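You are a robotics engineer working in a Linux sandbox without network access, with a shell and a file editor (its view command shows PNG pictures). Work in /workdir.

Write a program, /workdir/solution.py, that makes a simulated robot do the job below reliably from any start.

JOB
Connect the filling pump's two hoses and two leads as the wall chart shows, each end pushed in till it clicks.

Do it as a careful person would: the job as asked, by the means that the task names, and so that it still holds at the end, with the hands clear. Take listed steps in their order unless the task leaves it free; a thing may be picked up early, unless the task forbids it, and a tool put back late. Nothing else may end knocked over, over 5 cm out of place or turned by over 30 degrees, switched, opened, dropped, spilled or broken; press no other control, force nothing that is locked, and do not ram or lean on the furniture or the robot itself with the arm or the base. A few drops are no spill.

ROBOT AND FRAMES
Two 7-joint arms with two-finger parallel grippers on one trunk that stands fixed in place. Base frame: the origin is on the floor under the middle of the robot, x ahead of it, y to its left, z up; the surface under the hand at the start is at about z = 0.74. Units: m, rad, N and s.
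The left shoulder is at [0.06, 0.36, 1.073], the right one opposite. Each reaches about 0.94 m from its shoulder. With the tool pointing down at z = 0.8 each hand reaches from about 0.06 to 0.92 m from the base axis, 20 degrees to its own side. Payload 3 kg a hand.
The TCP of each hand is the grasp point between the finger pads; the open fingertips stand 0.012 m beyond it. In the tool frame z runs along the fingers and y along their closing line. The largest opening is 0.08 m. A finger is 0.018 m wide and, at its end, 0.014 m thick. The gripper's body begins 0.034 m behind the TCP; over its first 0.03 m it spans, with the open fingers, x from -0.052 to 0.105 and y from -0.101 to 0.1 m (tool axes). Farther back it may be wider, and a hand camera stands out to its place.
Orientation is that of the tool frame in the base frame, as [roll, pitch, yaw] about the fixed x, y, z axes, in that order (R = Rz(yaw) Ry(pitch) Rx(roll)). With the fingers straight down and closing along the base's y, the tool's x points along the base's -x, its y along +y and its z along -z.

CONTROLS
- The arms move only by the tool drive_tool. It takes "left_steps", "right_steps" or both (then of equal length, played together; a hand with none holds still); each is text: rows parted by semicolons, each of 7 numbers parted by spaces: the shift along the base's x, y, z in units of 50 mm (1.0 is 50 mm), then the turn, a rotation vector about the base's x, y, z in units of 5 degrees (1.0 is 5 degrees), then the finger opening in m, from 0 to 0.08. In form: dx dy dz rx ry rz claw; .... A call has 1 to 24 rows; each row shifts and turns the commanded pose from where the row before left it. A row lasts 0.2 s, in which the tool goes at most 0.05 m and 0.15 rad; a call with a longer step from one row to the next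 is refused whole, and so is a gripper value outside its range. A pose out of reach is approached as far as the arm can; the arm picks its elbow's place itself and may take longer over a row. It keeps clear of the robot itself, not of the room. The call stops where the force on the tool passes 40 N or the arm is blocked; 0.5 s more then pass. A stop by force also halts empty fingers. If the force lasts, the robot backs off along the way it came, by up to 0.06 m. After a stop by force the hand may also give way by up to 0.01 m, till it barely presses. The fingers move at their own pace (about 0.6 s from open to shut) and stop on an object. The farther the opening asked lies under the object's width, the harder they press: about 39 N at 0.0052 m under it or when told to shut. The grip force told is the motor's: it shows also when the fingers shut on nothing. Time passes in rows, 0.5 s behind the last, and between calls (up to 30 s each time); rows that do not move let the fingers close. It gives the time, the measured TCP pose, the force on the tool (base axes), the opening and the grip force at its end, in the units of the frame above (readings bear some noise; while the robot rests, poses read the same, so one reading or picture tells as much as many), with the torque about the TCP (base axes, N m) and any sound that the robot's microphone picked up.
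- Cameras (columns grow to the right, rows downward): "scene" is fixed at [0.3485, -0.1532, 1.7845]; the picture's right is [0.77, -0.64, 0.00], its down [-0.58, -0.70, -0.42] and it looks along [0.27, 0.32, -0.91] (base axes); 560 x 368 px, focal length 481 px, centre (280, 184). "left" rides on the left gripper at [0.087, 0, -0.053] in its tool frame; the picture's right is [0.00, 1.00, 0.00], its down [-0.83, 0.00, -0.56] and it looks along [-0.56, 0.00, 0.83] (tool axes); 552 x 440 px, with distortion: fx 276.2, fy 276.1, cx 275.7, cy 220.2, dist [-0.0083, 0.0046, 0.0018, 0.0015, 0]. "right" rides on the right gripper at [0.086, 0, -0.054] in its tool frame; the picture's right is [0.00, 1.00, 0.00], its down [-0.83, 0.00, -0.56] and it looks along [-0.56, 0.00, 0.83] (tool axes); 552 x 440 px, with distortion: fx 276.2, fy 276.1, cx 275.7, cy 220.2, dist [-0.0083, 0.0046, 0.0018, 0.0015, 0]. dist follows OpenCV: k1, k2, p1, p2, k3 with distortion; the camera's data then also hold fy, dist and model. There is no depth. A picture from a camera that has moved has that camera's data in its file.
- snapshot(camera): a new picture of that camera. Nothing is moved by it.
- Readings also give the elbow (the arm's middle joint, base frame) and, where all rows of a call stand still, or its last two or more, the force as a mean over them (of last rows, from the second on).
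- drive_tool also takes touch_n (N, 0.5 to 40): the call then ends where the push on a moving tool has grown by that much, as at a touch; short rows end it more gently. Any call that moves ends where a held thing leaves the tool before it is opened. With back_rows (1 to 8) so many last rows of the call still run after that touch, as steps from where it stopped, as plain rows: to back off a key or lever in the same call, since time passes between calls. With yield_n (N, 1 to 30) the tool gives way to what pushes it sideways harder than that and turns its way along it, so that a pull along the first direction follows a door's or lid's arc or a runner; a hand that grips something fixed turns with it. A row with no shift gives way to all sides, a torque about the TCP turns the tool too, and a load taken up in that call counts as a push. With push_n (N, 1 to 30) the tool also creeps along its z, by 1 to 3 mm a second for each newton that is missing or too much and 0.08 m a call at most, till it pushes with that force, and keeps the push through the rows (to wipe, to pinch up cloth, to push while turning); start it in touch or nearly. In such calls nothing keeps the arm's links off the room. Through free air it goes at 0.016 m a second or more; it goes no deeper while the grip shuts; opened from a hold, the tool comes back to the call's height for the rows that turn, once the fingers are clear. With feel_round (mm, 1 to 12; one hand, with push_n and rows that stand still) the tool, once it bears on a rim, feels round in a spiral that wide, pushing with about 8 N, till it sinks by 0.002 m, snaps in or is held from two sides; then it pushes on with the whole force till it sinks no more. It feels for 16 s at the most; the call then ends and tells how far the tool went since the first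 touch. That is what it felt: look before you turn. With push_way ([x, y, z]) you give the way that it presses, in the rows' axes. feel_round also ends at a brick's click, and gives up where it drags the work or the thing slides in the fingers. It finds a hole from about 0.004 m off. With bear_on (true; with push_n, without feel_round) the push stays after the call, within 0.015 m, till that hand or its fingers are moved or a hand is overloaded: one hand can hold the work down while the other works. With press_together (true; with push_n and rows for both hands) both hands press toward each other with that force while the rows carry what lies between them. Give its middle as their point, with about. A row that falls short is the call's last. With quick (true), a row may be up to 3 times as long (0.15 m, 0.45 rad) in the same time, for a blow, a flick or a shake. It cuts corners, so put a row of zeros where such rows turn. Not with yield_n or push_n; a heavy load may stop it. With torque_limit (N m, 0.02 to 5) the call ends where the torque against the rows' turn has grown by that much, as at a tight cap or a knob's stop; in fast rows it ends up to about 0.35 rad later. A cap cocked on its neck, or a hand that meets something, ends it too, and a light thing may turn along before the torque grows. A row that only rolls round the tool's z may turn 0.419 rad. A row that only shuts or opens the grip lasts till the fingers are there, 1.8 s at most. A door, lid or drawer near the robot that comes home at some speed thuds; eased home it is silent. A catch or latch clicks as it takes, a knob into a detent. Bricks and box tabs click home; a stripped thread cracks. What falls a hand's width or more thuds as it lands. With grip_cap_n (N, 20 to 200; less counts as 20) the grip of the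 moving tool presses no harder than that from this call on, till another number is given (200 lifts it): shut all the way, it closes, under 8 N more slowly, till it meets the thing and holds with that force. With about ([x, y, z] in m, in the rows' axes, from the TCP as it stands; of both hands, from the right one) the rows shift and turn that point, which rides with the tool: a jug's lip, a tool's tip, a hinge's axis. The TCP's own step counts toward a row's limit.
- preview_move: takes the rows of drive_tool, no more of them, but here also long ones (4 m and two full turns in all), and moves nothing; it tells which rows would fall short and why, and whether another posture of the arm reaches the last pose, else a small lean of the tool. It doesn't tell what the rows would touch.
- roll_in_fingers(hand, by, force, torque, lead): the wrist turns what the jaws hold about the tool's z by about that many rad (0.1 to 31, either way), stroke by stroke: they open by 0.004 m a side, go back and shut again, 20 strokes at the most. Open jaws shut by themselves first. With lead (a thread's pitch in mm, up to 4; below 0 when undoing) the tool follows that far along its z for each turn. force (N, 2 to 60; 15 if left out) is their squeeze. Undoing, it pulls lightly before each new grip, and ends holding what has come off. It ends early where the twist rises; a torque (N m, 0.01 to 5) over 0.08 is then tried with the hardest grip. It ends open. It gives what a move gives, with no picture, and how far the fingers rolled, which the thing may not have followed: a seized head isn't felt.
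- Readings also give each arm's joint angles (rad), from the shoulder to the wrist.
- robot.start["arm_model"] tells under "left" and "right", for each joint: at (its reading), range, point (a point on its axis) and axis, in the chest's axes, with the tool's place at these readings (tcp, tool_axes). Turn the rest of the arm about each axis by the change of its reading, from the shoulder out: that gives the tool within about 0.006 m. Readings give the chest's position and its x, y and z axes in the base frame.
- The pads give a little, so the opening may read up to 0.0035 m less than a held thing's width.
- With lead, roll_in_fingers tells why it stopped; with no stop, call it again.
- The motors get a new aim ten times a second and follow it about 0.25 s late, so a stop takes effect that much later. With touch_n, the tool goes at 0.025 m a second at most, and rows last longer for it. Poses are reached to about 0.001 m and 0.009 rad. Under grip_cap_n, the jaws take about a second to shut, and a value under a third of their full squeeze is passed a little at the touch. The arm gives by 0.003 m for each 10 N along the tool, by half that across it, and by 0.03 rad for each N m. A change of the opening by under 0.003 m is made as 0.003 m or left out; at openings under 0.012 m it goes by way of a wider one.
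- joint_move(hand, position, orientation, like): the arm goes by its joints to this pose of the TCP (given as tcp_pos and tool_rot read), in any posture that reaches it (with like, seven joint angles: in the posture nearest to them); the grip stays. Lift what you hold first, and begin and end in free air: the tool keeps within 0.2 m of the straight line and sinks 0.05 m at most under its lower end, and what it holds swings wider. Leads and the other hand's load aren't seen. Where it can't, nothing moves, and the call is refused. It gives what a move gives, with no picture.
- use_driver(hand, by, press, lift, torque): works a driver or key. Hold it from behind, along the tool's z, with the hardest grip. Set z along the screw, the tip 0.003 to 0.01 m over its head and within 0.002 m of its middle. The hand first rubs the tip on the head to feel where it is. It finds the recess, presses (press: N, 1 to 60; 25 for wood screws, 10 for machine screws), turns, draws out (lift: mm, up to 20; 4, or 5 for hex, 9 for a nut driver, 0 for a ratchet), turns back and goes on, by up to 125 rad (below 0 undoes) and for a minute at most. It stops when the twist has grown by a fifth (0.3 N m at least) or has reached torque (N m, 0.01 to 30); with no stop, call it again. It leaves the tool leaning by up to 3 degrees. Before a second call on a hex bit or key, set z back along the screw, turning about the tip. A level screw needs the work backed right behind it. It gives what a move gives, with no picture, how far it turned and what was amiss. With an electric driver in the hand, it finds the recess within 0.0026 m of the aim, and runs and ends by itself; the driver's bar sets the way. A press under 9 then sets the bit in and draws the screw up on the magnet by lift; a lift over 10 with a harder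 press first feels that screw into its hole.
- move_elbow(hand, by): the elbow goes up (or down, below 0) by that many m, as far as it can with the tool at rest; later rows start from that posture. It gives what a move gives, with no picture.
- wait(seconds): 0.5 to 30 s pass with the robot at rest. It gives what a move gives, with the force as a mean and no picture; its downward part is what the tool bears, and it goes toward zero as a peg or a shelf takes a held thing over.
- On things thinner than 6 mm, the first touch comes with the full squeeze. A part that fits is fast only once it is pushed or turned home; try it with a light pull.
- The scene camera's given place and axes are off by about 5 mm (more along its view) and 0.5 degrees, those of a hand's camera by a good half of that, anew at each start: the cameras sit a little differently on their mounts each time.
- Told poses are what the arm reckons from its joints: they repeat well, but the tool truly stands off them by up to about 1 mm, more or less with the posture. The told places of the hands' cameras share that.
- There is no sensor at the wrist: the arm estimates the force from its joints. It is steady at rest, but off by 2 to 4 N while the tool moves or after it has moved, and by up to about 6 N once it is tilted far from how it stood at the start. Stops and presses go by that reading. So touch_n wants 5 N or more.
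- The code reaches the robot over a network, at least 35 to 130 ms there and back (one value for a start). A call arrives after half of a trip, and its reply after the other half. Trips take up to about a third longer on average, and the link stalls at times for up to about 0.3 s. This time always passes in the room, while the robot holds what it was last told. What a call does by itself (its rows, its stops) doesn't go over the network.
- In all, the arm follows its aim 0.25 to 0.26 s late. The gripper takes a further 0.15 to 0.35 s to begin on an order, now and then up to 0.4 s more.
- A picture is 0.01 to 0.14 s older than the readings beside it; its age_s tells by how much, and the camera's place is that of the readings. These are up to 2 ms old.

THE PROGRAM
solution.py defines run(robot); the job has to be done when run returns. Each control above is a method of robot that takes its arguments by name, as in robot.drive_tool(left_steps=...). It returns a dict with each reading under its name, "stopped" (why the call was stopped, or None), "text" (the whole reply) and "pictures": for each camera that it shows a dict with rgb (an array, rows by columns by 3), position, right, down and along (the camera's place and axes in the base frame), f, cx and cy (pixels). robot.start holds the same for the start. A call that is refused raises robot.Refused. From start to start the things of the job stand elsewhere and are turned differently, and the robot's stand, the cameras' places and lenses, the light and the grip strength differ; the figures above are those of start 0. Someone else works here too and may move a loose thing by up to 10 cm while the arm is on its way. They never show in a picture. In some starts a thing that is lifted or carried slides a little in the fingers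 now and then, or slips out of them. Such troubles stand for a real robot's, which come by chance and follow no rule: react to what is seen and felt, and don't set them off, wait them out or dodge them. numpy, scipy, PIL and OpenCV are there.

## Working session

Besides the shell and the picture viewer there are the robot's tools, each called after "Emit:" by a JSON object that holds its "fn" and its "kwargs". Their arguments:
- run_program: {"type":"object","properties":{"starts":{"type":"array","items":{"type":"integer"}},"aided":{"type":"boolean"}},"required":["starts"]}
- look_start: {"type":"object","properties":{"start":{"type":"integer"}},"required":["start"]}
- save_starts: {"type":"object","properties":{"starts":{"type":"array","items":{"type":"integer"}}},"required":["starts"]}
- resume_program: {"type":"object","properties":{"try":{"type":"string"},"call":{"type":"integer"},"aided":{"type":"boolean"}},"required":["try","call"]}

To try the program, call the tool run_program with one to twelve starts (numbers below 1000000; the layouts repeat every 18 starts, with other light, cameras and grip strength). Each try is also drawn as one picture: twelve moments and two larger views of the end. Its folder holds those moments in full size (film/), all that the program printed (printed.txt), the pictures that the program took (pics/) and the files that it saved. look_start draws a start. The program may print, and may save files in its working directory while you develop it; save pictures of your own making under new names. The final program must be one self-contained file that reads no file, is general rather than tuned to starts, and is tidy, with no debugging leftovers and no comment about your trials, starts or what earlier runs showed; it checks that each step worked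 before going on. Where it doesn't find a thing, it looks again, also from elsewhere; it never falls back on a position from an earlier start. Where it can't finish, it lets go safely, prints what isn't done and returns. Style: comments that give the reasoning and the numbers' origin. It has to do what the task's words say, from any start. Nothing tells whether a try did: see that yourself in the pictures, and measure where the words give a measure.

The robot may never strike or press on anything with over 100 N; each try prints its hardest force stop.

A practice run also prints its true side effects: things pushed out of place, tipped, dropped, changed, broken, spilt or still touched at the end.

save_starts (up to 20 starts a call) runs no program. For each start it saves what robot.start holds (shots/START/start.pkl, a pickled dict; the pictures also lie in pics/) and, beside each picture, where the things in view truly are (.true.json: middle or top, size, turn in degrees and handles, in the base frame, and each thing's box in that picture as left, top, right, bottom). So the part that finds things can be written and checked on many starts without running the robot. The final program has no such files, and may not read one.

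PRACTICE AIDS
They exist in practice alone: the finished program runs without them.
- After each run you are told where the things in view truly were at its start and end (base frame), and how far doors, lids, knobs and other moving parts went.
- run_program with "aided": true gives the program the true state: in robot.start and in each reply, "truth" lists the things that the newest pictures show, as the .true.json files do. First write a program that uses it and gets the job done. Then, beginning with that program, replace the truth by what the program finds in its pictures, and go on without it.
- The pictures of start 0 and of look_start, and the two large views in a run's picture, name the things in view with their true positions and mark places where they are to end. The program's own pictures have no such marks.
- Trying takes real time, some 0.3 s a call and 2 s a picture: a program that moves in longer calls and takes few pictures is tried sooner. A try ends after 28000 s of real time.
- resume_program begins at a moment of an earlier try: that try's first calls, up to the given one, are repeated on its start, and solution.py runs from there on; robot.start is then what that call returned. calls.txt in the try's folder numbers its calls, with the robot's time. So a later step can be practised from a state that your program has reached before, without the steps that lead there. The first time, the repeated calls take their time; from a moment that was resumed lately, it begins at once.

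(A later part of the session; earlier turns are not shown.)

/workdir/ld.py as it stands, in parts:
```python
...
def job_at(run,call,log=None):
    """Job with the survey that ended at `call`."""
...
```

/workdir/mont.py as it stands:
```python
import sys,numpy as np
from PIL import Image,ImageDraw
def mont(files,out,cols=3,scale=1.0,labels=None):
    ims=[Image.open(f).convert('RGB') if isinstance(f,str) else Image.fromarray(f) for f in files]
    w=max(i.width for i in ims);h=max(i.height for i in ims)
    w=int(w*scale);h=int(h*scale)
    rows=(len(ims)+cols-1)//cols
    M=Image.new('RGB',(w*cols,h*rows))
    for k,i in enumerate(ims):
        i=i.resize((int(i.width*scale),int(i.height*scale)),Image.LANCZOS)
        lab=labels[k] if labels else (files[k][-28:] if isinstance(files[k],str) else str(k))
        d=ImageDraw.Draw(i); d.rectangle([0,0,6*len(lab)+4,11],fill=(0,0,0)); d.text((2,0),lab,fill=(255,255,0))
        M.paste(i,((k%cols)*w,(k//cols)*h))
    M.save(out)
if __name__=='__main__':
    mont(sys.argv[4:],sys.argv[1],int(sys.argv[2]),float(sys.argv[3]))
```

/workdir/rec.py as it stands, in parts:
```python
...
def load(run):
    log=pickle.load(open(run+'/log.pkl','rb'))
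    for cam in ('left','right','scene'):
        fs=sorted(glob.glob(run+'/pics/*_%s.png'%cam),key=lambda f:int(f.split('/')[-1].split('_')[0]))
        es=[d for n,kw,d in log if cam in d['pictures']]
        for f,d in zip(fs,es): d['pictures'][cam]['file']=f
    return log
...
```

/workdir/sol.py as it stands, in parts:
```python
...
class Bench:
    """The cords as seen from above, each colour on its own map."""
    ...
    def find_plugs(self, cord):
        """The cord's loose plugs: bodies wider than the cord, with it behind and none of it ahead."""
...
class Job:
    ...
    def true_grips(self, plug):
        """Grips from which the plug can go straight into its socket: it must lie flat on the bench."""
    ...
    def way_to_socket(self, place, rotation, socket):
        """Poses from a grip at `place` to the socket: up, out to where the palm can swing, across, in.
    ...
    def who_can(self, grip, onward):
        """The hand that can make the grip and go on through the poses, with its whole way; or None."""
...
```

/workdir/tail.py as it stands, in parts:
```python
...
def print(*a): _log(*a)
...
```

```bash
cd /workdir && sed -n 780,1102p sol.py; cat tail.py; cat mk.sh rec.py
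```

```text
            beside = [d for d in self.devices[max(index - 1, 0):index + 2] if d is not device and d in loose]
            limit = min([front[d] + (0.016 if d.tall else 0.032) for d in beside] + [front[device] + 0.13])
            front[device], at_rail = self.push(device, front[device], limit)
            if at_rail:
                loose.remove(device)
        pushed = [front[device] for device in self.devices]
        if loose or np.ptp(pushed) > 0.006:
            raise GiveUp("the devices would not line up at the rail")
        self.face_x = float(np.median(pushed))
        self.find_sockets()
        for socket in self.sockets:
            socket.place[0] = self.face_x
        if self.middle_y is None:
            self.middle_y = np.mean([device.middle[1] for device in self.devices])

    def push(self, device, front, limit):
        """Push a device back with a fingertip to each side of its middle. Returns (its face's x, at the rail)."""
        # Leaning 42 degrees, the fingertips lead all else on the hand, 0.0147 ahead of the TCP,
        # and meet the face at the sockets' height, too low to tip the can.
        lead, rotation = 0.0147, attitude(0, np.radians(42))
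        start = np.array([front - lead - 0.025, device.middle[1], SOCKET_Z + 0.018])
        hand = self.hand_for(start[1])
        self.make_way(hand)
        top = self.above(start, rotation)
        hand.enter([top, (start - 0.03 * X, rotation), (start + 0.1 * X, rotation)])
        hand.opening = 0.03
        hand.move(start - 0.03 * X, rotation)
        hand.move(start, rotation)
        # 14 N is twice what any device slides at. It takes 5 mm more of travel to build up.
        hand.shift((limit - lead - hand.position[0]) * X, step=0.005, touch_n=14)
        result = hand.position[0] + lead, hand.stopped
        hand.shift(-0.05 * X)
        hand.move(*top)
        return result

    def put_back(self):
        pass

    # ------------------------------------------------------------ choosing

    def fits(self, grip):
        """Whether the hand can come straight down to the grip without meeting a device or a seated plug."""
        rotation = grip.rotation
        if (grip.place + HAND_CORNERS @ rotation.T)[:, 0].max() > self.face_x - 0.007:
            return False
        seated = np.array([socket.place - out * X for socket in self.sockets if socket.taken
                           for out in (0.01, 0.025, 0.04, 0.055)]).reshape(-1, 3)
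        return all(distance_to_hand(seated, grip.place + up * Z, rotation) > 0.014 for up in (0, 0.02, 0.04))

    def is_open_to(self, grip):
        return self.fits(grip) and not any(
            np.linalg.norm(grip.place - old.place) < 0.006 and abs(np.sin(grip.yaw - old.yaw)) < 0.2
            and grip.raised == old.raised for old in self.failed_grips)

    def on_bare_bench(self, cord, grip):
        """The grip, opened so that the fingers land on bare bench with no other cord between them; or None."""
        others = self.bench.others(cord)
        anything = np.maximum(others, self.bench.maps[cord])
        for opening in grip.opening + np.array([0.006, 0, 0.014, 0.024]):
            if (opening <= 0.07 and self.bench.covered(others, grip.place, grip.yaw, TIPS, (0, opening / 2)) < 0.5
                    and self.bench.covered(anything, grip.place, grip.yaw, TIPS, (opening / 2, opening / 2 + 0.016)) < 0.5):
                return replace(grip, opening=opening) if self.is_open_to(grip) else None
        return None

    def raised(self, cord, grip):
        """The grip with the fingertips just above the cords under them (leads 4 mm, hoses 7 mm); or None."""
        under = [other for other, image in self.bench.maps.items() if other is not cord
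                 and self.bench.covered(image, grip.place, grip.yaw, TIPS, (0, grip.opening / 2 + 0.016)) > 0.5]
        grip = replace(grip, raised=0.0075 if any(other.is_hose for other in under) else 0.0045)
        return grip if self.is_open_to(grip) else None

    def true_grips(self, plug):
        """Grips from which the plug can go straight into its socket: it must lie flat on the bench."""
        if self.bench.covered(self.bench.others(plug.cord), plug.centre, plug.yaw, (-0.02, 0.02), (0, 0.004)) > 0.5:
            return
        place = np.append((plug.centre - (GRIP_BACK - BODY / 2) * heading(plug.yaw))[:2], BENCH_Z + tip_depth(TILT))
        for skew in np.radians([0, 15, -15]):       # the pads turn the plug square as they shut
            grip = self.on_bare_bench(plug.cord, Grip(place, wrap(plug.yaw + skew), TILT, 2 * plug.cord.radius + 0.009 + 0.03 * abs(skew)))
            if grip:
                yield grip

    def rough_grips(self, plug):
        """Grips that only serve to move the plug: on its body or on the cord, the nearest first."""
        cord = plug.cord
        holds = [(0.0, plug.centre, plug.yaw)] + self.bench.trace(plug)[1::2]
        choices = [(behind + 0.05 * abs(skew), behind, place, yaw, skew, False) for behind, place, yaw in holds
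                   for skew in np.radians([0, 25, -25, 45, -45, 60, -60]) if behind or abs(skew) < 0.8]
        # A body stands higher than any cord, so it can also be caught from just above its neighbours.
        choices += [(0.07 + 0.05 * abs(skew), *holds[0], skew, True) for skew in np.radians([0, 35, -35])]
        for _, behind, place, yaw, skew, raised in sorted(choices, key=lambda choice: choice[0]):
            opening = (cord.radius if behind else 2 * cord.radius) / np.cos(skew) + 0.022 * abs(np.tan(skew)) + 0.008
            for flip in (0, np.pi):
                grips = [Grip(np.append(place[:2], BENCH_Z + tip_depth(tilt)), wrap(yaw + skew + flip), tilt, opening, behind, skew)
                         for tilt in np.radians([8, 26])]
                grips = (self.raised(cord, grip) if raised else self.on_bare_bench(cord, grip) for grip in grips)
                yield from islice(filter(None, grips), 1)

    def way_to_socket(self, place, rotation, socket):
        """Poses from a grip at `place` to the socket: up, out to where the palm can swing, across, in.

        The turn is ended close to the socket, so that the cord's bow stays well on the bench."""
        square = attitude(0, TILT)
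        lane = np.array([self.face_x - 0.085, socket.place[1], CARRY])
        poses = [(np.append(place[:2], CARRY), rotation)]
        if place[0] > self.face_x - TURN_ROOM and abs(turn_between(rotation, square)[2]) > 0.6:
            poses.append((np.array([self.face_x - TURN_ROOM, place[1], CARRY]), rotation))
        half = Rotation.from_rotvec(0.6 * turn_between(rotation, square)).as_matrix() @ rotation
        middle = poses[-1][0] + 0.6 * (lane - poses[-1][0])
        middle[0] = min(middle[0], self.face_x - TURN_ROOM)
        return poses + [(middle, half), (lane, square), (socket.place + [-GRIP_BACK, 0, 0.008], square)]

    def way_to_spot(self, grip, plug, spot, yaw, clear):
        """Poses that take a roughly held plug to a spot, or None; with `clear`, by way of a high lift."""
        turn = wrap(yaw - plug.yaw)
        low = spot + Rotation.from_euler("Z", turn).apply(grip.place - plug.centre)
        low[0] = min(low[0], self.face_x - TURN_ROOM)
        # Shutting on a skew, the pads turn the cord toward their own line.
        end = Grip(low, grip.yaw + wrap(turn - grip.skew / 2), grip.tilt, grip.opening)
        if not self.fits(end):
            return None
        up = (0.045 + min(grip.behind, 0.1) / 2) * Z
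        out = np.append(min(grip.place[0], self.face_x - TURN_ROOM), grip.place[1:])
        poses = [(grip.place + up, grip.rotation), (out + up, grip.rotation)]
        if clear:
            # The cord is drawn up till it hangs free, then laid from its far end on. Going down
            # more slowly than along keeps it pulled: pushed, it would slide off or curl up.
            top = (plug.cord.length - grip.behind + 0.07) * Z
            far = self.bench.far_spot(plug.cord, spot) + 0.04 * heading(yaw)
            above = np.append(self.face_x - 0.19, out[1:])
            poses += [(place, end.rotation) for place in (above + top, far + top, far + 0.58 * (low - far + top))]
        return poses + [(low + up, end.rotation), (low, end.rotation)]

    def who_can(self, grip, onward):
        """The hand that can make the grip and go on through the poses, with its whole way; or None."""
        poses = [self.above(grip.place, grip.rotation), (grip.place + 0.13 * Z, grip.rotation), (grip.place, grip.rotation)] + onward
        first = self.hand_for((grip.place[1] + onward[-1][0][1]) / 2)
        for hand in sorted(self.hands, key=lambda hand: hand is not first):
            if hand.arm.posture(poses)[0] > 0.06:
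                return hand, poses
        return None

    def next_step(self):
        """Handle one plug. The leads come first, as the hoses' wider loops would cover them."""
        waiting = [cord for cord in self.cords if cord.open_sockets]
        plugs = {cord: sorted(self.bench.find_plugs(cord), key=lambda plug: -cord.side * plug.centre[1]) for cord in waiting}
        covered = {cord: len(cord.open_sockets) == 2 and not self.bench.lies_free(plugs[cord]) for cord in waiting}
        waiting.sort(key=lambda cord: (cord.open_sockets[0].misses // 4, cord.is_hose, len(cord.open_sockets),
                                       -cord.lifts, covered[cord]))
        for cord in waiting:
            # The outer end goes in first: that pulls the cord, where the other way would push it.
            socket = cord.open_sockets[0]
            # Carried back over a cord that lies on it, its second end would hook that cord.
            if covered[cord] and cord.lifts < 2 and self.try_to_move(plugs[cord], socket, True):
                return
            if plugs[cord] and (self.try_to_connect(plugs[cord][0], socket) or self.try_to_move(plugs[cord][:1], socket, False)):
                return
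        raise GiveUp("no plug can be reached")

    def try_to_connect(self, plug, socket):
        for grip in self.true_grips(plug):
            plan = self.who_can(grip, self.way_to_socket(grip.place, grip.rotation, socket))
            if plan:
                self.connect(*plan, grip, plug, socket)
                return True
        return False

    def try_to_move(self, plugs, socket, clear):
        """Move whichever of the plugs can be held closest to its body."""
        choices = [(grip, plug) for plug in plugs for grip in islice(self.rough_grips(plug), 16)]
        choices.sort(key=lambda choice: choice[0].behind // 0.04 + 1.5 * bool(choice[0].raised))
        for grip, plug in choices:
            for spot, yaw in self.bench.free_spots(socket, plug.centre):
                way = self.way_to_spot(grip, plug, spot, yaw, clear)
                plan = way and self.who_can(grip, way)
                if plan:
                    self.relocate(*plan, grip, plug, clear)
                    return True
        return False

    # ------------------------------------------------------------ handling the plugs

    def hover(self, hand, poses, grip):
        """Come down over a grip; returns the pictures taken on the way."""
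        self.make_way(hand)
        hand.enter(poses)
        hand.opening = grip.opening
        views = []
        for height in (0.13, 0.08, 0.04):
            hand.move(grip.place + height * Z, grip.rotation)
            views.append(hand.look())
        return views

    def touch_down(self, hand, place, rotation):
        """Lower the fingertips onto the bench. Returns whether they got there."""
        hand.move(place + 0.012 * Z, rotation, step=0.005, touch_n=6)
        for _ in range(2):      # the force reading is rough enough to stop a move in free air
            hand.move(place - 0.005 * Z, rotation, step=0.002, touch_n=5)
            if hand.position[2] < place[2] + 0.002:
                return True
        return False

    def grasp(self, hand, grip):
        """Shut on what is at the grip. Returns how far the TCP is above the bench, or None."""
        if not self.touch_down(hand, grip.place, grip.rotation):
            return None
        bench = hand.position[2] - tip_depth(grip.tilt)
        hand.shift(0.001 * Z)
        hand.set_fingers(0)
        return hand.position[2] - bench

    def let_go(self, hand, width):
        """Open just enough not to push anything aside, and leave upward."""
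        hand.set_fingers(max(hand.gap, width) + 0.010)
        hand.shift(0.05 * Z)
        self.rise(hand)

    def holds(self, hand):
        return hand.gap > 0.0012

    def holds_plug(self, hand, cord):
        return abs(hand.gap - 2 * cord.radius) < 0.0016

    def relocate(self, hand, poses, grip, plug, clear):
        cord = plug.cord
        print(f"{cord.name}: " + ("lifting it clear of the others" if clear else "moving a plug to a free spot"))
        view = self.hover(hand, poses, grip)[0]
        spot = np.append(grip.place[:2], BENCH_Z + cord.radius / 2) + lattice(*[np.arange(-0.004, 0.0041, 0.001)] * 2, 0)
        bench = np.median(view.rgb[:280], (0, 1))
        if view.shows(spot).all() and likeness(view.sample(view.rgb, spot) / bench, cord, 1).max() < 0.5:
            return self.rise(hand)      # it has been moved: survey again
        if grip.raised:
            hand.move(grip.place + (grip.raised + 0.001) * Z, grip.rotation, step=0.003, touch_n=6)
            hand.set_fingers(0)
        if not (self.holds_plug(hand, cord) if grip.raised else self.grasp(hand, grip) and self.holds(hand)):
            self.failed_grips.append(grip)
        else:
            for pose in poses[3:-1]:
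                hand.move(*pose, step=0.02)
                if not self.holds(hand):
                    break
            else:
                self.touch_down(hand, *poses[-1])
                hand.shift(0.001 * Z)
                cord.lifts += clear
        self.let_go(hand, 0.008)

    def connect(self, hand, poses, grip, plug, socket):
        cord = plug.cord
        print(f"{cord.name}: taking a plug to {socket.name}")
        seen = plug.refined(self.hover(hand, poses, grip), self.cords)
        if seen.fit < 0.5 or np.linalg.norm(seen.centre - plug.centre) > 0.008:
            return self.rise(hand)      # it has been moved: survey again
        grip.place[:2] = (seen.centre - (GRIP_BACK - BODY / 2) * heading(seen.yaw))[:2]
        grip.yaw += wrap(seen.yaw - plug.yaw)
        height = self.grasp(hand, grip)
        if height is None or not self.holds_plug(hand, cord):
            self.failed_grips.append(grip)
            return self.let_go(hand, 2 * cord.radius)
        # From the TCP to the middle of the body's front, with the hand turned toward the devices.
        front = np.array([(seen.centre - hand.position) @ heading(seen.yaw) + BODY / 2, 0, cord.radius - height])
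        self.on_grasp(hand, seen, front)
        for pose in self.way_to_socket(hand.position, hand.rotation, socket)[:-1]:
            hand.move(*pose, step=0.02)
            if not self.holds_plug(hand, cord):
                break
        else:
            if self.plug_in(hand, socket, front):
                socket.taken = True
                print(f"{cord.name}: clicked into {socket.name}")
                hand.set_fingers(2 * cord.radius + 0.010)
                hand.shift(np.array([-0.015, 0, 0.04]))
                return self.rise(hand)
        socket.misses += 1
        self.lay_down(hand, socket)

    def on_grasp(self, *a): pass
    def on_aim(self, *a): pass

    def plug_in(self, hand, socket, front):
        cord, square = socket.cord, attitude(0, TILT)
        # With the hand 20 mm low, the camera sees the socket over the plug, between the fingers.
        hand.move(socket.place - front - (cord.pin + 0.02) * X - 0.02 * Z, square, step=0.02)
        hole = sight_hole(hand.look(), socket.place - 0.001 * X)
        if hole is None:
            return False
        home = np.array([self.face_x, hole[1], hole[2]]) - front
        for offset in (0, 0.0025, -0.0025):
            start = home - (cord.pin + 0.005) * X + offset * Z
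            hand.settle(start, square)
            self.on_aim(hand, socket, hole, front)
            hand.shift(0.012 * X, step=0.002, touch_n=9)
            if hand.position[0] > home[0] - cord.pin + 0.0035:
                clicked = hand.shift((home[0] + 0.007 - hand.position[0]) * X, step=0.002, touch_n=24)
                if clicked:
                    return True
            hand.shift((start[0] - hand.position[0]) * X, step=0.01)
            if not self.holds_plug(hand, cord):
                break
        return False

    def lay_down(self, hand, socket):
        """Put what the hand still holds on a free spot, where it will lie flat for a new grip."""
        if self.holds(hand):
            lane = np.array([min(hand.position[0], self.face_x - TURN_ROOM), hand.position[1], CARRY])
            hand.move(lane, step=0.02)
            spot, yaw = self.bench.free_spots(socket, np.append(lane[:2], BENCH_Z))[0]
            spot, rotation = np.append(spot[:2], BENCH_Z + tip_depth(TILT)), attitude(np.clip(yaw, -0.4, 0.4), TILT)
            hand.move(spot + 0.04 * Z, rotation, step=0.02)
            self.touch_down(hand, spot, rotation)
            hand.shift(0.001 * Z)
        self.let_go(hand, 2 * socket.cord.radius)


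def run(robot):
    job = Job(robot)
    try:
        job.work()
    except GiveUp as reason:
        print("Stopped:", reason)
    job.make_way(None)
    for socket in job.sockets:
        if not socket.taken:
            print(f"Not done: the {socket.cord.name} is not in {socket.name}.")


# ======== development hooks ========
import sys as _sys, time as _time, traceback as _tb
_sys.path.insert(0,'/workdir')
import rec as _rec
np.set_printoptions(precision=1,suppress=True,linewidth=200)
_run=run; _LOG=[]; _R=[None]
def _log(*a): _LOG.append('%4d '%len(getattr(_R[0],'log',[]) if not isinstance(_R[0],_rec.Replay) else range(_R[0].i+1))+' '.join(str(x) for x in a))
print_=print
def print(*a): _log(*a)
def _tp(cord,near):
    T=getattr(_R[0],'truth',None) if not isinstance(_R[0],_rec.Replay) else None
    n=cord.colour+(' coupling' if 'hose' in cord.name else ' plug')
    if not T or n not in T: return None
    return min(T[n],key=lambda t:np.linalg.norm(np.array(t['centre'])-near))
def _og(s,hand,seen,front):
    t=_tp(seen.cord,seen.centre); hand.look(); t2=_tp(seen.cord,seen.centre)
    m='   grasp %s yaw %.0f fit %.2f front %s gap %.1f'%(hand.name[0],np.degrees(wrap(seen.yaw)),seen.fit,front*1e3,hand.gap*1e3)
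    if t:
        e=seen.centre+heading(seen.yaw)*seen.cord.pin/2-t['centre']; m+=' err along/side/z %s tilt %s z %.0f -> %s z %.0f'%(np.array([e@heading(seen.yaw),e@heading(seen.yaw+np.pi/2),e[2]])*1e3,t['tilt'],(t['centre'][2]-.74)*1e3,t2['tilt'],(t2['centre'][2]-.74)*1e3)
    _log(m)
def _oa(s,hand,socket,hole,front):
    hand.look(); t=_tp(socket.cord,hand.position)
    m='   aim hole-survey %s'%((hole-socket.place)*1e3)
    if t: m+=' true-believed %s true z-790 %.0f tilt %s'%((t['centre']-(hand.position+front+(socket.cord.pin/2-.015)*X))*1e3,t['centre'][2]*1e3-790,t['tilt'])
    _log(m)
Job.on_grasp=_og; Job.on_aim=_oa
def _wrapm(name,f):
    old=getattr(Job,name)
    def g(s,*a,**k):
        r=old(s,*a,**k); f(s,r,*a,**k); return r
    setattr(Job,name,g)
_wrapm('push',lambda s,r,d,f,l:_log('push',d.name,'%.4f -> %.4f'%(f,r[0]),r[1]))
_wrapm('grasp',lambda s,r,h,g:_log('   grip',h.name[0],g.place*1e3,'yaw %.0f tilt %.0f open %.0f behind %s'%(np.degrees(g.yaw),np.degrees(g.tilt),g.opening*1e3,g.behind and round(g.behind,3)),'height',r and round(r*1e3,1),'z %.1f gap %.1f'%(h.position[2]*1e3,h.gap*1e3)))
_rl=Job.relocate
def _rl2(s,hand,poses,grip,plug,clear):
    _log('   plan plug',plug.centre[:2]*1e3,'yaw %.0f fit %.2f raised %.1f'%(np.degrees(wrap(plug.yaw)),plug.fit,grip.raised*1e3),'to',poses[-1][0][:2]*1e3,'far' if clear else '',poses[-4][0]*1e3 if clear else ''); _rl(s,hand,poses,grip,plug,clear)
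Job.relocate=_rl2
_N=[0]
def _sv(s,r):
    _N[0]+=1
    if not isinstance(_R[0],_rec.Replay): cv2.imwrite('bench%02d.jpg'%_N[0],(np.clip(s.bench.rgb[...,::-1]*.8,0,1)*255).astype(np.uint8))
    _log('survey',_N[0])
_wrapm('survey',_sv)
_drive=drive
def drive(ways,*a,**k):
    p0={h:h.position.copy() for h in ways}
    c=_drive(ways,*a,**k)
    for h,(d,w) in ways.items():
        e=h.position-p0[h]-d
        if k.get('touch_n',0) in(9,24) : _log('      push',k['touch_n'],'to face %.1f'%((h.position[0]-_J[0].face_x)*1e3),'stopped',h.stopped,'click',c,'gap %.1f'%(h.gap*1e3))
        elif 'touch_n' not in k and (h.stopped or np.linalg.norm(e)>.006 and np.linalg.norm(d)>0): _log('      !! move',h.name,'short',e*1e3,'at',h.position*1e3,'stopped',h.stopped)
    return c
_J=[None]; _init=Job.__init__
def _ji(s,r): _J[0]=s; _init(s,r)
Job.__init__=_ji
def run(robot):
    r=robot if hasattr(type(robot),'_out') else _rec.Rec(robot); _R[0]=r; t0=_time.process_time()
    if r is not robot: r.__dict__['i_']=0
    try: _run(r)
    except Exception: _log(_tb.format_exc()); print_(_tb.format_exc()[-700:])
    finally:
        if r is not robot: r.save(); open('dev.txt','w').write('\n'.join(_LOG)+'\n')
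    print_('clicks',sum('clicked into' in l for l in _LOG),'takes',sum('taking' in l for l in _LOG),'moves',sum('moving a plug' in l for l in _LOG),'lifts',sum('lifting' in l for l in _LOG),'aims',sum(' aim ' in l for l in _LOG),'odd',sum('!!' in l for l in _LOG),'cpu %.0f'%(_time.process_time()-t0),[l for l in _LOG if 'Stopped' in l or 'Not done' in l][:2])
cd /workdir; cat sol.py tail.py > solution.py; python3 -c "import solution"
# development only: records every reply so that perception can be replayed offline
import pickle,glob,numpy as np
from PIL import Image
class Rec:
    def __init__(s,robot):
        s._r=robot; s.start=robot.start; s.Refused=robot.Refused; s.log=[]; s.truth={}; s._add('start',{},robot.start)
    def _add(s,n,kw,r):
        d={k:v for k,v in r.items() if k!='pictures'}
        d['pictures']={c:{k:v for k,v in p.items() if k!='rgb'} for c,p in r.get('pictures',{}).items()}
        s.log.append((n,kw,d))
        for nm in {t['name'] for t in r.get('truth',[])}: s.truth[nm]=[t for t in r['truth'] if t['name']==nm]
    def save(s): pickle.dump(s.log,open('log.pkl','wb'))
    def __getattr__(s,n):
        f=getattr(s._r,n)
        def g(**kw):
            try: r=f(**kw)
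            except s.Refused as e:
                s.log.append((n,kw,{'refused':str(e),'pictures':{}})); raise
            s._add(n,kw,r); return r
        return g
def load(run):
    log=pickle.load(open(run+'/log.pkl','rb'))
    for cam in ('left','right','scene'):
        fs=sorted(glob.glob(run+'/pics/*_%s.png'%cam),key=lambda f:int(f.split('/')[-1].split('_')[0]))
        es=[d for n,kw,d in log if cam in d['pictures']]
        for f,d in zip(fs,es): d['pictures'][cam]['file']=f
    return log
def pic(d,cam=None):
    cam=cam or next(iter(d['pictures'])); p=dict(d['pictures'][cam]); p['rgb']=np.array(Image.open(p['file']).convert('RGB')); return p
class Replay:
    class Refused(Exception): pass
    def __init__(s,run):
        s.log=load(run); s.i=0; s.start=s._out(s.log[0][2])
    def _out(s,d):
        d=dict(d); d['pictures']={c:pic(d,c) for c in d['pictures']}; return d
    def __getattr__(s,n):
        def g(**kw):
            s.i+=1; m,k,d=s.log[s.i]
            assert m==n,('diverged',s.i,m,n)
            if 'refused' in d: raise s.Refused(d['refused'])
            return s._out(d)
        return g
```

```bash
cd /workdir && ls; ls runs; ls v | head -50; cat ld.py; cat calls.py; cat bm.sh; cat t7.py
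```

```text
__pycache__
bm.sh
calls.py
cam.py
dev.py
ed.py
kin.py
ld.py
mk.sh
mont.py
parts
pics
rec.py
runs
shots
sol.py
solution.py
start0
t1.py
t10.py
t11.py
t12.py
t13.py
t14.py
t2.py
t3.py
t4.py
t5.py
t6.py
t7.py
t8.py
t9.py
tail.py
tr.py
v
002_start17
003_start17
004_start17
005_start17
006_start16
007_start16
008_start1
008_start10
008_start11
008_start13
008_start14
008_start15
008_start2
008_start3
008_start4
008_start5
008_start8
008_start9
009_start18
009_start19
009_start20
009_start21
009_start22
009_start23
009_start24
009_start25
009_start26
010_start19
011_start18
011_start19
011_start20
011_start23
L18.jpg
L19.jpg
L20.jpg
L21.jpg
L22.jpg
L23.jpg
L24.jpg
L25.jpg
L26.jpg
a.png
b.png
c.png
d.png
from sol import *
import rec
np.set_printoptions(precision=3,suppress=True,linewidth=190)
class R: pass
def job_at(run,call,log=None):
    """Job with the survey that ended at `call`."""
    log=log or rec.load(run); r=R(); r.start=log[0][2]; j=Job(r); S=[]
    for h in j.hands:
        ps=[d for n,k,d in log[1:] if h.name in d['pictures']][:4]
        h.lens_offset=lens_offset([View(rec.pic(d,h.name),np.zeros(3)) for d in ps])
    off={h.name:h.lens_offset for h in j.hands}
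    ids=[i for i in range(call) if log[i][0]=='snapshot'][-4:]
    V=[View(rec.pic(log[i][2]),off[log[i][1]['camera']]) for i in ids]
    return j,V,log
import sys,rec,numpy as np
log=rec.load('runs/'+sys.argv[1]); a,b=int(sys.argv[2]),int(sys.argv[3])
for i in range(a,min(b,len(log))):
    n,k,d=log[i]
    if n=='snapshot': continue
    h='left' if 'left_steps' in k or k.get('hand')=='left' else 'right'
    if 'refused' in d: print(i,n,'REFUSED',d['refused'][:200]); continue
    print(i,n[:5],h[0],np.round(np.array(d[h+'_tcp_pos'])*1e3),np.round(np.degrees(d[h+'_tool_rot'])),'F',np.round(d[h+'_ft_force']),'gap %.1f'%(d[h+'_finger_gap']*1e3),k.get('touch_n',''),(d['stopped'] or '')[:110],*[l[:60] for l in d['text'].splitlines() if l.startswith('heard')])
# usage: bm.sh run first last [scale]
python3 mont.py v/d.png 3 ${4:-0.6} $(for n in $(seq -w $2 $3); do f=runs/$1/bench$(printf %02d $((10#$n))).jpg; [ -f $f ] && echo $f; done)
from sol import *
import rec,time
np.set_printoptions(precision=3,suppress=True,linewidth=190)
class R: pass
for s in range(18,27):
    log=rec.load(f'runs/009_start{s}'); r=R(); r.start=log[0][2]; j=Job(r); V=[];S=[]
    TT={(t['name'],tuple(t['centre'])):t for n,k,d in log for t in d.get('truth',[])}.values()
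    for h in('left','right'):
        ps=[rec.pic(d,h) for n,k,d in log[1:] if h in d['pictures']]
        off=lens_offset([View(p,np.zeros(3)) for p in ps[:4]]); V+=[View(p,off) for p in ps[4:]]; S+=[View(p,off) for p in ps[:4]]
    j.face_views=S; j.find_sockets(); j.face_x=.771 if s in(21,24,25) else .721; j.middle_y=np.mean([d.middle[1] for d in j.devices])
    j.bench=Bench(V,j.cords,j.face_x,j.middle_y)
    for c in j.cords:
        for m in j.bench.maps.values(): m[int((min(d.middle[0] for d in j.devices)+.012-j.bench.corner[0])*1000):]=0
    t0=time.time(); print(s,end=' ')
    for c in j.cords:
        for p in j.bench.find_plugs(c):
            t=min((t for t in TT if t['name'] in(c.colour+' plug',c.colour+' coupling')),key=lambda t:np.linalg.norm(t['centre']-p.centre))
            e=p.centre+heading(p.yaw)*c.pin/2-t['centre']
            print('%s%.2f(%.0f,%.0f)%s'%(c.colour[:3],p.fit,e@heading(p.yaw)*1e3,e@heading(p.yaw+1.57)*1e3,'D' if list(j.true_grips(p)) else 'r%.0f'%(1e3*next(j.rough_grips(p),Grip(0,0,0,0,9)).behind)),end=' ')
        print('FREE' if j.bench.lies_free(j.bench.find_plugs(c)) else 'cov',end=' | ')
    t1=time.time()
    j.connect=lambda h,poses,g,p,so:print('-> connect',h.name,so.name,end=' '); j.relocate=lambda h,poses,g,p,c:print('-> lift' if c else '-> move',h.name,p.cord.name,'%.0f'%np.degrees(g.yaw),g.behind,g.raised,end=' ')
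    j.next_step(); print('%.1f %.1f'%(t1-t0,time.time()-t1))
```

View /workdir/start0/pics/000_scene.png

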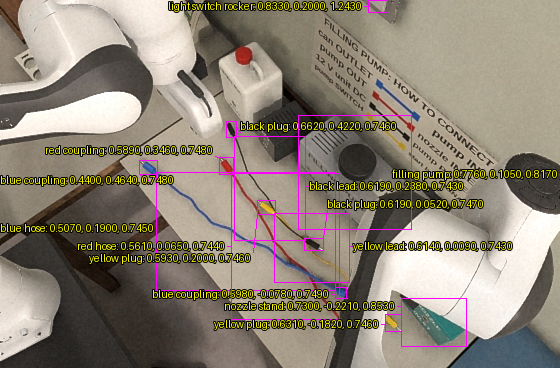

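```bash
cd /workdir && python3 mont.py v/d.png 3 0.6 v/L1[89].jpg v/L2[0-6].jpg; cat mont.py; ls shots | head -30; cat runs/011_start18/dev.txt | head -90
```

```text
import sys,numpy as np
from PIL import Image,ImageDraw
def mont(files,out,cols=3,scale=1.0,labels=None):
    ims=[Image.open(f).convert('RGB') if isinstance(f,str) else Image.fromarray(f) for f in files]
    w=max(i.width for i in ims);h=max(i.height for i in ims)
    w=int(w*scale);h=int(h*scale)
    rows=(len(ims)+cols-1)//cols
    M=Image.new('RGB',(w*cols,h*rows))
    for k,i in enumerate(ims):
        i=i.resize((int(i.width*scale),int(i.height*scale)),Image.LANCZOS)
        lab=labels[k] if labels else (files[k][-28:] if isinstance(files[k],str) else str(k))
        d=ImageDraw.Draw(i); d.rectangle([0,0,6*len(lab)+4,11],fill=(0,0,0)); d.text((2,0),lab,fill=(255,255,0))
        M.paste(i,((k%cols)*w,(k//cols)*h))
    M.save(out)
if __name__=='__main__':
    mont(sys.argv[4:],sys.argv[1],int(sys.argv[2]),float(sys.argv[3]))
0
1
10
11
12
13
14
15
16
17
2
3
4
5
6
7
8
9
  20 push nozzle 0.6745 -> 0.7183 False
  26 push start box 0.6865 -> 0.7205 True
  33 push 12 V unit 0.6895 -> 0.7132 False
  39 push can 0.6970 -> 0.7207 True
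  45 push 12 V unit 0.7132 -> 0.7218 True
  52 push nozzle 0.7183 -> 0.7209 True
  59 push pump 0.7195 -> 0.7216 True
  77 survey 1
  77    plan plug [660.3 417.1] yaw 74 fit 0.81 raised 0.0 to [595.9 410.6] far [ 489.1   88.7 1156. ]
  77 black lead: lifting it clear of the others
  89    grip l [660.3 417.1 754.7] yaw 29 tilt 26 open 53 behind 0.0 height 15.4 z 756.3 gap 12.0
 108 survey 2
 108 black lead: taking a plug to 12 V unit DC
 120    grip l [576.7 415.2 754.9] yaw 2 tilt 30 open 27 behind 0.0 height 16.0 z 755.5 gap 12.0
 121    grasp l yaw 2 fit 0.74 front [ 27.5   0.  -10. ] gap 12.0 err along/side/z [-2.2  1.9 -1. ] tilt 90 z 7 -> 90 z 7
 130    aim hole-survey [-1.   0.1 -1.1] true-believed [ 2.6 -1.1  0.5] true z-790 -1 tilt 89
 131       push 9 to face -34.6 stopped True click False gap 12.0
 135    aim hole-survey [-1.   0.1 -1.1] true-believed [ 2.2 -1.5  1.8] true z-790 3 tilt 92
 136       push 9 to face -34.6 stopped True click False gap 12.0
 141    aim hole-survey [-1.   0.1 -1.1] true-believed [ 2.3 -1.2  1.2] true z-790 -3 tilt 89
 142       push 9 to face -38.4 stopped True click False gap 12.0
 158 survey 3
 158    plan plug [566.9 392.9] yaw 8 fit 0.80 raised 0.0 to [570.9 395.6] far [ 491.3   63.6 1156. ]
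 158 black lead: lifting it clear of the others
 170    grip l [566.9 392.9 753.1] yaw 8 tilt 8 open 26 behind 0.0 height 14.1 z 754.2 gap 12.0
 189 survey 4
 189 black lead: taking a plug to 12 V unit DC
 201    grip l [557.7 392.7 754.9] yaw 32 tilt 30 open 27 behind 0.0 height 15.8 z 756.5 gap 12.0
 202    grasp l yaw 32 fit 0.81 front [26.9  0.  -9.8] gap 12.0 err along/side/z [-0.  -0.2 -1. ] tilt 90 z 7 -> 90 z 7
 210    aim hole-survey [-1.  -0.8  0.5] true-believed [-0.4 -0.5 -0.4] true z-790 0 tilt 89
 211       push 9 to face -31.9 stopped False click False gap 12.0
 212       push 24 to face -25.8 stopped False click True gap 12.1
 212 black lead: clicked into 12 V unit DC
 214       !! move left short [ 8.4 -0.2  0.3] at [688.2 309.6 840.1] stopped False
 222 survey 5
 222 black lead: taking a plug to pump POWER
 234    grip l [454.2  81.3 754.9] yaw -127 tilt 30 open 27 behind 0.0 height 15.7 z 755.5 gap 12.0
 235    grasp l yaw -127 fit 0.72 front [26.3  0.  -9.7] gap 12.0 err along/side/z [-2.8 -0.7 -1. ] tilt 90 z 7 -> 90 z 7
 244    aim hole-survey [-1.  -0.3 -0.9] true-believed [ 1.6 -2.1  0.9] true z-790 0 tilt 89
 245       push 9 to face -36.5 stopped True click False gap 12.0
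 249    aim hole-survey [-1.  -0.3 -0.9] true-believed [ 1.7 -1.   0.5] true z-790 2 tilt 90
 250       push 9 to face -32.4 stopped True click False gap 12.0
 251       push 24 to face -26.8 stopped False click True gap 12.0
 251 black lead: clicked into pump POWER
 253       !! move left short [7.8 0.5 0.9] at [686.8 193.8 841.5] stopped False
 261 survey 6
 261    plan plug [594.6  81.9] yaw -80 fit 0.81 raised 0.0 to [490.9  25.6] far [ 569.1  373.  1156. ]
 261 yellow lead: lifting it clear of the others
 273    grip l [594.6  81.9 753.1] yaw -80 tilt 8 open 26 behind 0.0 height 14.1 z 754.0 gap 12.0
 292 survey 7
 292    plan plug [488.3  16.8] yaw -11 fit 0.77 raised 0.0 to [485.9  15.6] far [ 575.   361.5 1156. ]
 292 yellow lead: lifting it clear of the others
 304    grip l [488.3  16.8 753.1] yaw -11 tilt 8 open 26 behind 0.0 height 14.2 z 754.2 gap 12.0
 323 survey 8
 323 yellow lead: taking a plug to start box SIGNAL
 335    grip r [475.   17.9 754.9] yaw -37 tilt 30 open 27 behind 0.0 height 16.1 z 756.1 gap 12.0
 336    grasp r yaw -37 fit 0.85 front [ 27.2   0.  -10.1] gap 12.0 err along/side/z [-1.8 -0.6 -1. ] tilt 90 z 7 -> 90 z 7
 344    aim hole-survey [-1.  -0.6  0. ] true-believed [ 2.3 -1.3  0.2] true z-790 0 tilt 90
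 345       push 9 to face -34.9 stopped False click False gap 12.0
 346       push 24 to face -27.6 stopped False click True gap 12.0
 346 yellow lead: clicked into start box SIGNAL
 348       !! move right short [ 8.5 -1.4  0. ] at [686.8 -90.7 839.8] stopped False
 356 survey 9
 356    plan plug [513.4 193.9] yaw 115 fit 0.86 raised 7.5 to [475.9  90.6]  
 356 yellow lead: moving a plug to a free spot
 383 survey 10
 383 yellow lead: taking a plug to pump SWITCH
 395    grip r [471.1  84.1 754.9] yaw 89 tilt 30 open 27 behind 0.0 height 15.9 z 756.7 gap 12.0
 396    grasp r yaw 89 fit 0.89 front [27.1  0.  -9.9] gap 12.0 err along/side/z [-0.9  0.5 -1. ] tilt 90 z 7 -> 90 z 7
 403    aim hole-survey [-1.  -1.5 -0.5] true-believed [1.3 0.5 0.5] true z-790 0 tilt 90
 404       push 9 to face -34.4 stopped False click False gap 12.0
 405       push 24 to face -27.4 stopped False click True gap 12.0
 405 yellow lead: clicked into pump SWITCH
 407       !! move right short [ 8.6 -2.4 -0.7] at [687.   15.7 838.8] stopped False
 415 survey 11
 415    plan plug [443.1 456.6] yaw 102 fit 0.91 raised 0.0 to [465.9 455.6] far [ 537.6  -73.2 1337.9]
 415 blue hose: lifting it clear of the others
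 427    grip l [443.1 456.6 753.1] yaw 77 tilt 8 open 42 behind 0.0 height 14.2 z 754.2 gap 15.7
 448 survey 12
 448 red hose: taking a plug to nozzle INLET
 460    grip l [ 536.9 -195.8  754.9] yaw -96 tilt 30 open 31 behind 0.0 height 15.7 z 755.8 gap 15.7
 461    grasp l yaw -96 fit 0.74 front [27.2  0.  -7.8] gap 15.7 err along/side/z [-1.4  0.7 -0.1] tilt 90 z 8 -> 90 z 8
 469    aim hole-survey [-1.   0.7 -1.1] true-believed [ 0.3 -0.7  0.8] true z-790 0 tilt 90
 470       push 9 to face -37.3 stopped False click False gap 15.6
 471       push 24 to face -26.4 stopped True click True gap 15.7
 471 red hose: clicked into nozzle INLET
 481 survey 13
 481 Stopped: no plug can be reached
 483 Not done: the blue hose is not in can OUTLET.
 483 Not done: the blue hose is not in pump IN.
```

View /workdir/v/d.png

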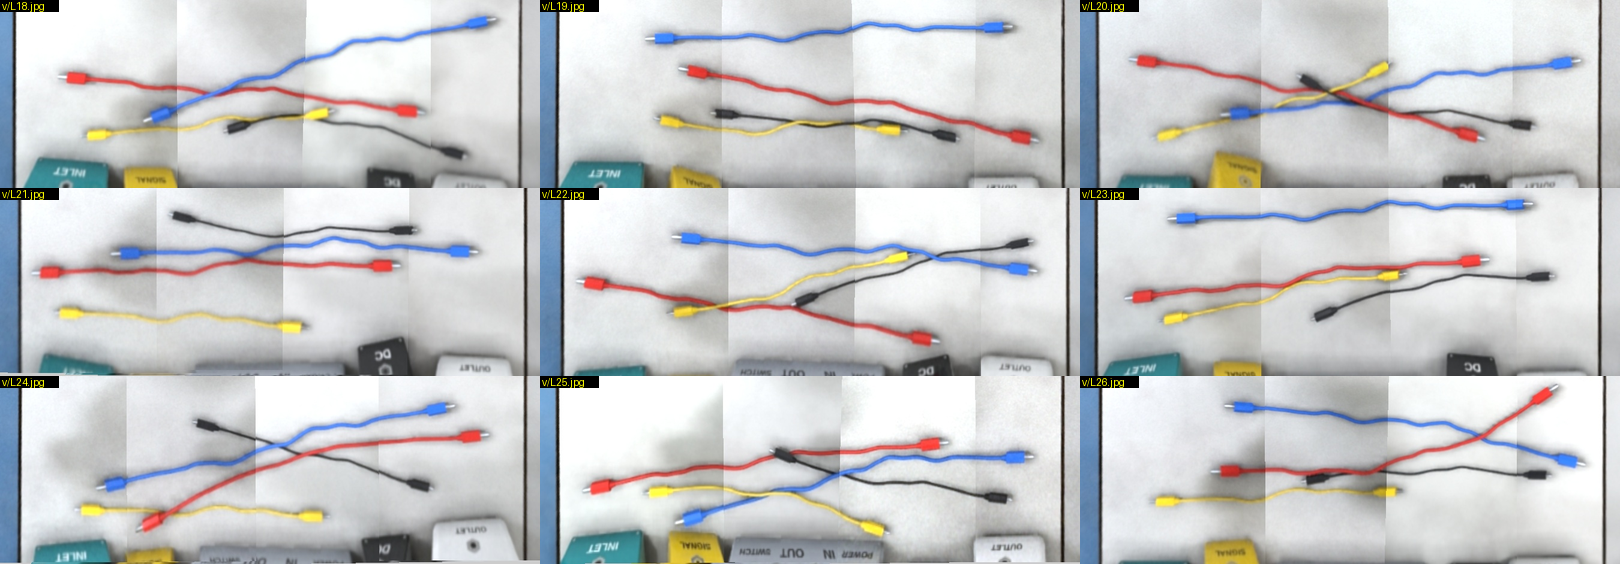

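```bash
cd /workdir && grep -n -B6 -A8 "push 24.*click False" runs/011_start20/dev.txt | head -50; sed -n 8,30p runs/011_start19/dev.txt; head -12 runs/011_start23/dev.txt
```

```text
60- 340    grip r [587.   -6.9 754.9] yaw -22 tilt 30 open 27 behind 0.0 height 16.1 z 756.4 gap 11.8
61- 341    grasp r yaw -22 fit 0.83 front [ 27.2   0.  -10.1] gap 11.8 err along/side/z [-0.4 -0.1 -1. ] tilt 85 z 7 -> 85 z 7
62- 348    aim hole-survey [-1.  -1.6 -0.2] true-believed [-0.2 -0.6  1.5] true z-790 1 tilt 85
63- 349       push 9 to face -40.2 stopped True click False gap 11.8
64- 352    aim hole-survey [-1.  -1.6 -0.2] true-believed [0.4 0.1 1. ] true z-790 3 tilt 85
65- 353       push 9 to face -36.9 stopped False click False gap 11.8
66: 354       push 24 to face -33.9 stopped True click False gap 11.8
67- 359    aim hole-survey [-1.  -1.6 -0.2] true-believed [0.4 0.7 2.5] true z-790 0 tilt 89
68- 360       push 9 to face -41.2 stopped True click False gap 11.8
69- 377 survey 9
70- 377    plan plug [439.3 125.2] yaw 113 fit 0.79 raised 0.0 to [481.8  77.9] far [ 560.   425.4 1156. ]
71- 377 yellow lead: lifting it clear of the others
72- 389    grip l [439.3 125.2 753.1] yaw -67 tilt 8 open 26 behind 0.0 height 13.7 z 753.9 gap 12.2
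73- 408 survey 10
74- 408 yellow lead: taking a plug to start box SIGNAL
  71 survey 1
  71    plan plug [595.5 -35.5] yaw -95 fit 0.80 raised 0.0 to [ 505.1 -187.8] far [ 555.7 -522.2 1125. ]
  71 black lead: lifting it clear of the others
  83    grip r [598.4  -4.7 753.1] yaw -95 tilt 8 open 14 behind 0.031 height 14.2 z 754.6 gap 2.2
 103 survey 2
 103    plan plug [ 531.9 -173.2] yaw 30 fit 0.69 raised 0.0 to [ 531.9 -172.3] far [ 555.7 -522.2 1156. ]
 103 black lead: lifting it clear of the others
 115    grip r [ 531.9 -173.2  753.1] yaw 30 tilt 8 open 26 behind 0.0 height 14.1 z 754.4 gap 12.0
 135 survey 3
 135 black lead: taking a plug to 12 V unit DC
 147    grip l [ 521.2 -177.8  754.9] yaw 38 tilt 30 open 27 behind 0.0 height 16.1 z 756.3 gap 12.0
 148    grasp l yaw 38 fit 0.74 front [ 27.5   0.  -10.1] gap 12.0 err along/side/z [ 0.3 -0.6 -1. ] tilt 90 z 7 -> 90 z 7
 155    aim hole-survey [-1.   1.2  0.1] true-believed [ 0.1 -1.   0.6] true z-790 1 tilt 94
 156       push 9 to face -34.1 stopped False click False gap 12.0
 160    aim hole-survey [-1.   1.2  0.1] true-believed [-0.7 -0.4 -0.5] true z-790 2 tilt 93
 161       push 9 to face -35.8 stopped True click False gap 12.0
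 164    aim hole-survey [-1.   1.2  0.1] true-believed [-0.6 -1.  -0.7] true z-790 -3 tilt 90
 165       push 9 to face -36.7 stopped True click False gap 12.0
 182 survey 4
 182    plan plug [549.7 338.2] yaw 25 fit 0.69 raised 0.0 to [536.9 337.7]  
 182 black lead: moving a plug to a free spot
 194    grip l [549.7 338.2 753.1] yaw 25 tilt 8 open 26 behind 0.0 height 14.1 z 754.6 gap 12.0
 210 survey 5
  20 push 12 V unit 0.6835 -> 0.7220 False
  27 push nozzle 0.6895 -> 0.6980 True
  33 push start box 0.6970 -> 0.7220 True
  40 push can 0.7075 -> 0.7225 True
  46 push pump 0.7210 -> 0.7218 True
  52 push 12 V unit 0.7220 -> 0.7221 True
  52 Stopped: the devices would not line up at the rail
  53 Not done: the blue hose is not in can OUTLET.
  53 Not done: the black lead is not in 12 V unit DC.
  53 Not done: the black lead is not in pump POWER.
  53 Not done: the blue hose is not in pump IN.
  53 Not done: the red hose is not in pump OUT.
```

```bash
cd /workdir && python3 calls.py 011_start20 345 376; python3 calls.py 011_start23 20 29; python3 calls.py 011_start19 152 167; cat > t15.py <<'E'
from ld import *
log=rec.load('runs/011_start19')
j,V,log=job_at('runs/011_start19',211,log)
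j.face_x=.7215; j.middle_y=.11
j.bench=Bench(V,j.cords,j.face_x,j.middle_y)
c=j.cords[0]; s=c.sockets[0]; s.place=np.array([.7215,.305,.79])
for p in j.bench.find_plugs(c):
    print(p.centre,np.degrees(p.yaw),p.fit,[(g.opening,np.degrees(g.yaw)) for g in j.true_grips(p)])
    for g in j.true_grips(p):
        print(j.who_can(g,j.way_to_socket(g.place,g.rotation,s)) is not None)
cv2.imwrite('v/a.png',(np.clip(j.bench.rgb[...,::-1]*.8,0,1)*255).astype(np.uint8))
E
python3 t15.py
```

```text
346 drive r [675. -84. 800.] [180.  30. 180.] F [-1. -0. -2.] gap 11.8  
348 drive r [682. -85. 800.] [180.  30. 180.] F [-1. -0.  2.] gap 11.8 9 stopped in row 7 (right hand): the force on the tool changed by as much as was asked; the commanded pose now l
349 drive r [677. -85. 800.] [180.  30. 180.] F [ 0. -0.  0.] gap 11.8  
350 drive r [674. -84. 802.] [180.  30. 180.] F [ 1. -1. -2.] gap 11.8  
352 drive r [685. -83. 801.] [180.  30. 180.] F [-6.  0.  1.] gap 11.8 9 
353 drive r [688. -84. 801.] [-180.   30. -180.] F [-2.  2. -1.] gap 11.8 24 stopped in row 8 (right hand): the force on the tool changed by as much as was asked; the commanded pose now l
354 drive r [677. -84. 801.] [-180.   30. -180.] F [ 1.  0. -2.] gap 11.8  
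355 drive r [676. -84. 800.] [180.  31. 180.] F [ 2. -1.  2.] gap 11.8  
356 drive r [676. -84. 800.] [180.  30. 180.] F [-0. -3.  7.] gap 12.0  
357 drive r [675. -84. 798.] [-180.   30.  180.] F [ 3. -3.  7.] gap 11.8  
359 drive r [681. -83. 796.] [-180.   30. -180.] F [-0. -1.  1.] gap 11.8 9 stopped in row 6 (right hand): the force on the tool changed by as much as was asked; the commanded pose now l
360 drive r [675. -83. 796.] [-180.   30. -180.] F [2. 0. 0.] gap 11.8  
361 drive r [596. -82. 815.] [-180.   29. -180.] F [ 2.  2. -5.] gap 11.8  
362 drive r [598. -81. 797.] [180.  31. 157.] F [0. 2. 4.] gap 11.8  
363 drive r [597. -81. 797.] [180.  30. 158.] F [-2.  2. -4.] gap 11.8 6 stopped in row 2 (right hand): the force on the tool changed by as much as was asked; the commanded pose now l
364 drive r [598. -81. 797.] [180.  30. 157.] F [-0.  1. -3.] gap 11.8 5 stopped in row 3 (right hand): the force on the tool changed by as much as was asked; the commanded pose now l
365 drive r [598. -81. 797.] [180.  30. 157.] F [ 0.  1. -3.] gap 11.8 5 stopped in row 3 (right hand): the force on the tool changed by as much as was asked; the commanded pose now l
366 drive r [598. -82. 798.] [180.  30. 158.] F [-0.  2. -5.] gap 11.8  
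367 drive r [598. -82. 798.] [-180.   30.  157.] F [-0.  0. -1.] gap 21.9  
368 drive r [597. -82. 847.] [-180.   30.  157.] F [-1.  0.  0.] gap 21.9  
369 drive r [ 562.  -82. 1010.] [-180.   30.  157.] F [1. 0. 0.] gap 21.9  
370 joint r [ 562.  -82. 1010.] [180.   0. 180.] F [ 1. -0. -2.] gap 21.9  
371 drive l [ 481.  218. 1030.] [180.   6. 180.] F [-2.  4. -1.] gap 80.0  
374 drive l [ 483.  416. 1030.] [-180.    6. -180.] F [-0.  2. -2.] gap 80.0  
20 drive l [ 361.  519. 1060.] [-180.    0.  180.] F [1. 1. 0.] gap 30.0  
21 joint r [ 539. -236. 1010.] [180.  42. 180.] F [ 0. -1.  1.] gap 79.9  
22 drive r [ 619. -235.  808.] [180.  42. 180.] F [-0. -1.  0.] gap 30.5  
23 drive r [ 650. -236.  808.] [ 180.   42. -180.] F [ 0. -1.  1.] gap 30.5  
24 drive r [ 683. -236.  808.] [ 180.   42. -180.] F [-0. -1.  2.] gap 30.5 14 stopped in row 9 (right hand): the force on the tool changed by as much as was asked; the commanded pose now l
25 drive r [ 633. -236.  808.] [ 180.   42. -180.] F [ 0. -1.  0.] gap 30.5  
26 drive r [ 539. -235. 1010.] [-180.   42. -180.] F [ 1. -2. -0.] gap 30.5  
27 joint r [ 547.  -80. 1010.] [180.  42. 180.] F [ 0. -2.  0.] gap 30.5  
28 drive r [627. -80. 808.] [-180.   42.  180.] F [-0. -1.  2.] gap 30.5  
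153 drive l [679. 310. 800.] [180.  30. 180.] F [-1.  0. -2.] gap 12.0  
155 drive l [688. 310. 799.] [180.  30. 180.] F [-7. -1. -2.] gap 12.0 9 
156 drive l [683. 310. 802.] [180.  30. 180.] F [-1. -0. -0.] gap 12.0  
157 drive l [678. 310. 802.] [180.  30. 180.] F [-1.  1. -2.] gap 12.0  
158 drive l [679. 310. 803.] [-180.   30. -180.] F [ 0. -0. -1.] gap 12.0  
160 drive l [686. 310. 801.] [-180.   30. -180.] F [-2. -0. -4.] gap 12.0 9 stopped in row 7 (left hand): the force on the tool changed by as much as was asked; the commanded pose now li
161 drive l [680. 311. 803.] [-180.   30. -180.] F [ 0. -1. -0.] gap 12.0  
162 drive l [679. 310. 798.] [180.  30. 180.] F [-1.  1.  0.] gap 12.0  
164 drive l [685. 310. 797.] [180.  30. 180.] F [-2.  1. -1.] gap 12.0 9 stopped in row 7 (left hand): the force on the tool changed by as much as was asked; the commanded pose now li
165 drive l [680. 310. 798.] [180.  30. 180.] F [ 2.  0. -1.] gap 12.0  
166 drive l [597. 310. 814.] [180.  30. 180.] F [ 1. -0. -1.] gap 12.0  
[ 0.559 -0.006  0.746] 275.4306719366519 0.725407644987627 []
[0.538 0.337 0.746] 31.389382279211997 0.699994601904767 [(np.float64(0.026999999999999996), np.float64(31.389382279211997)), (np.float64(0.034853981633974476), np.float64(46.38938227921201)), (np.float64(0.034853981633974476), np.float64(16.389382279211986))]
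False
False
False
```

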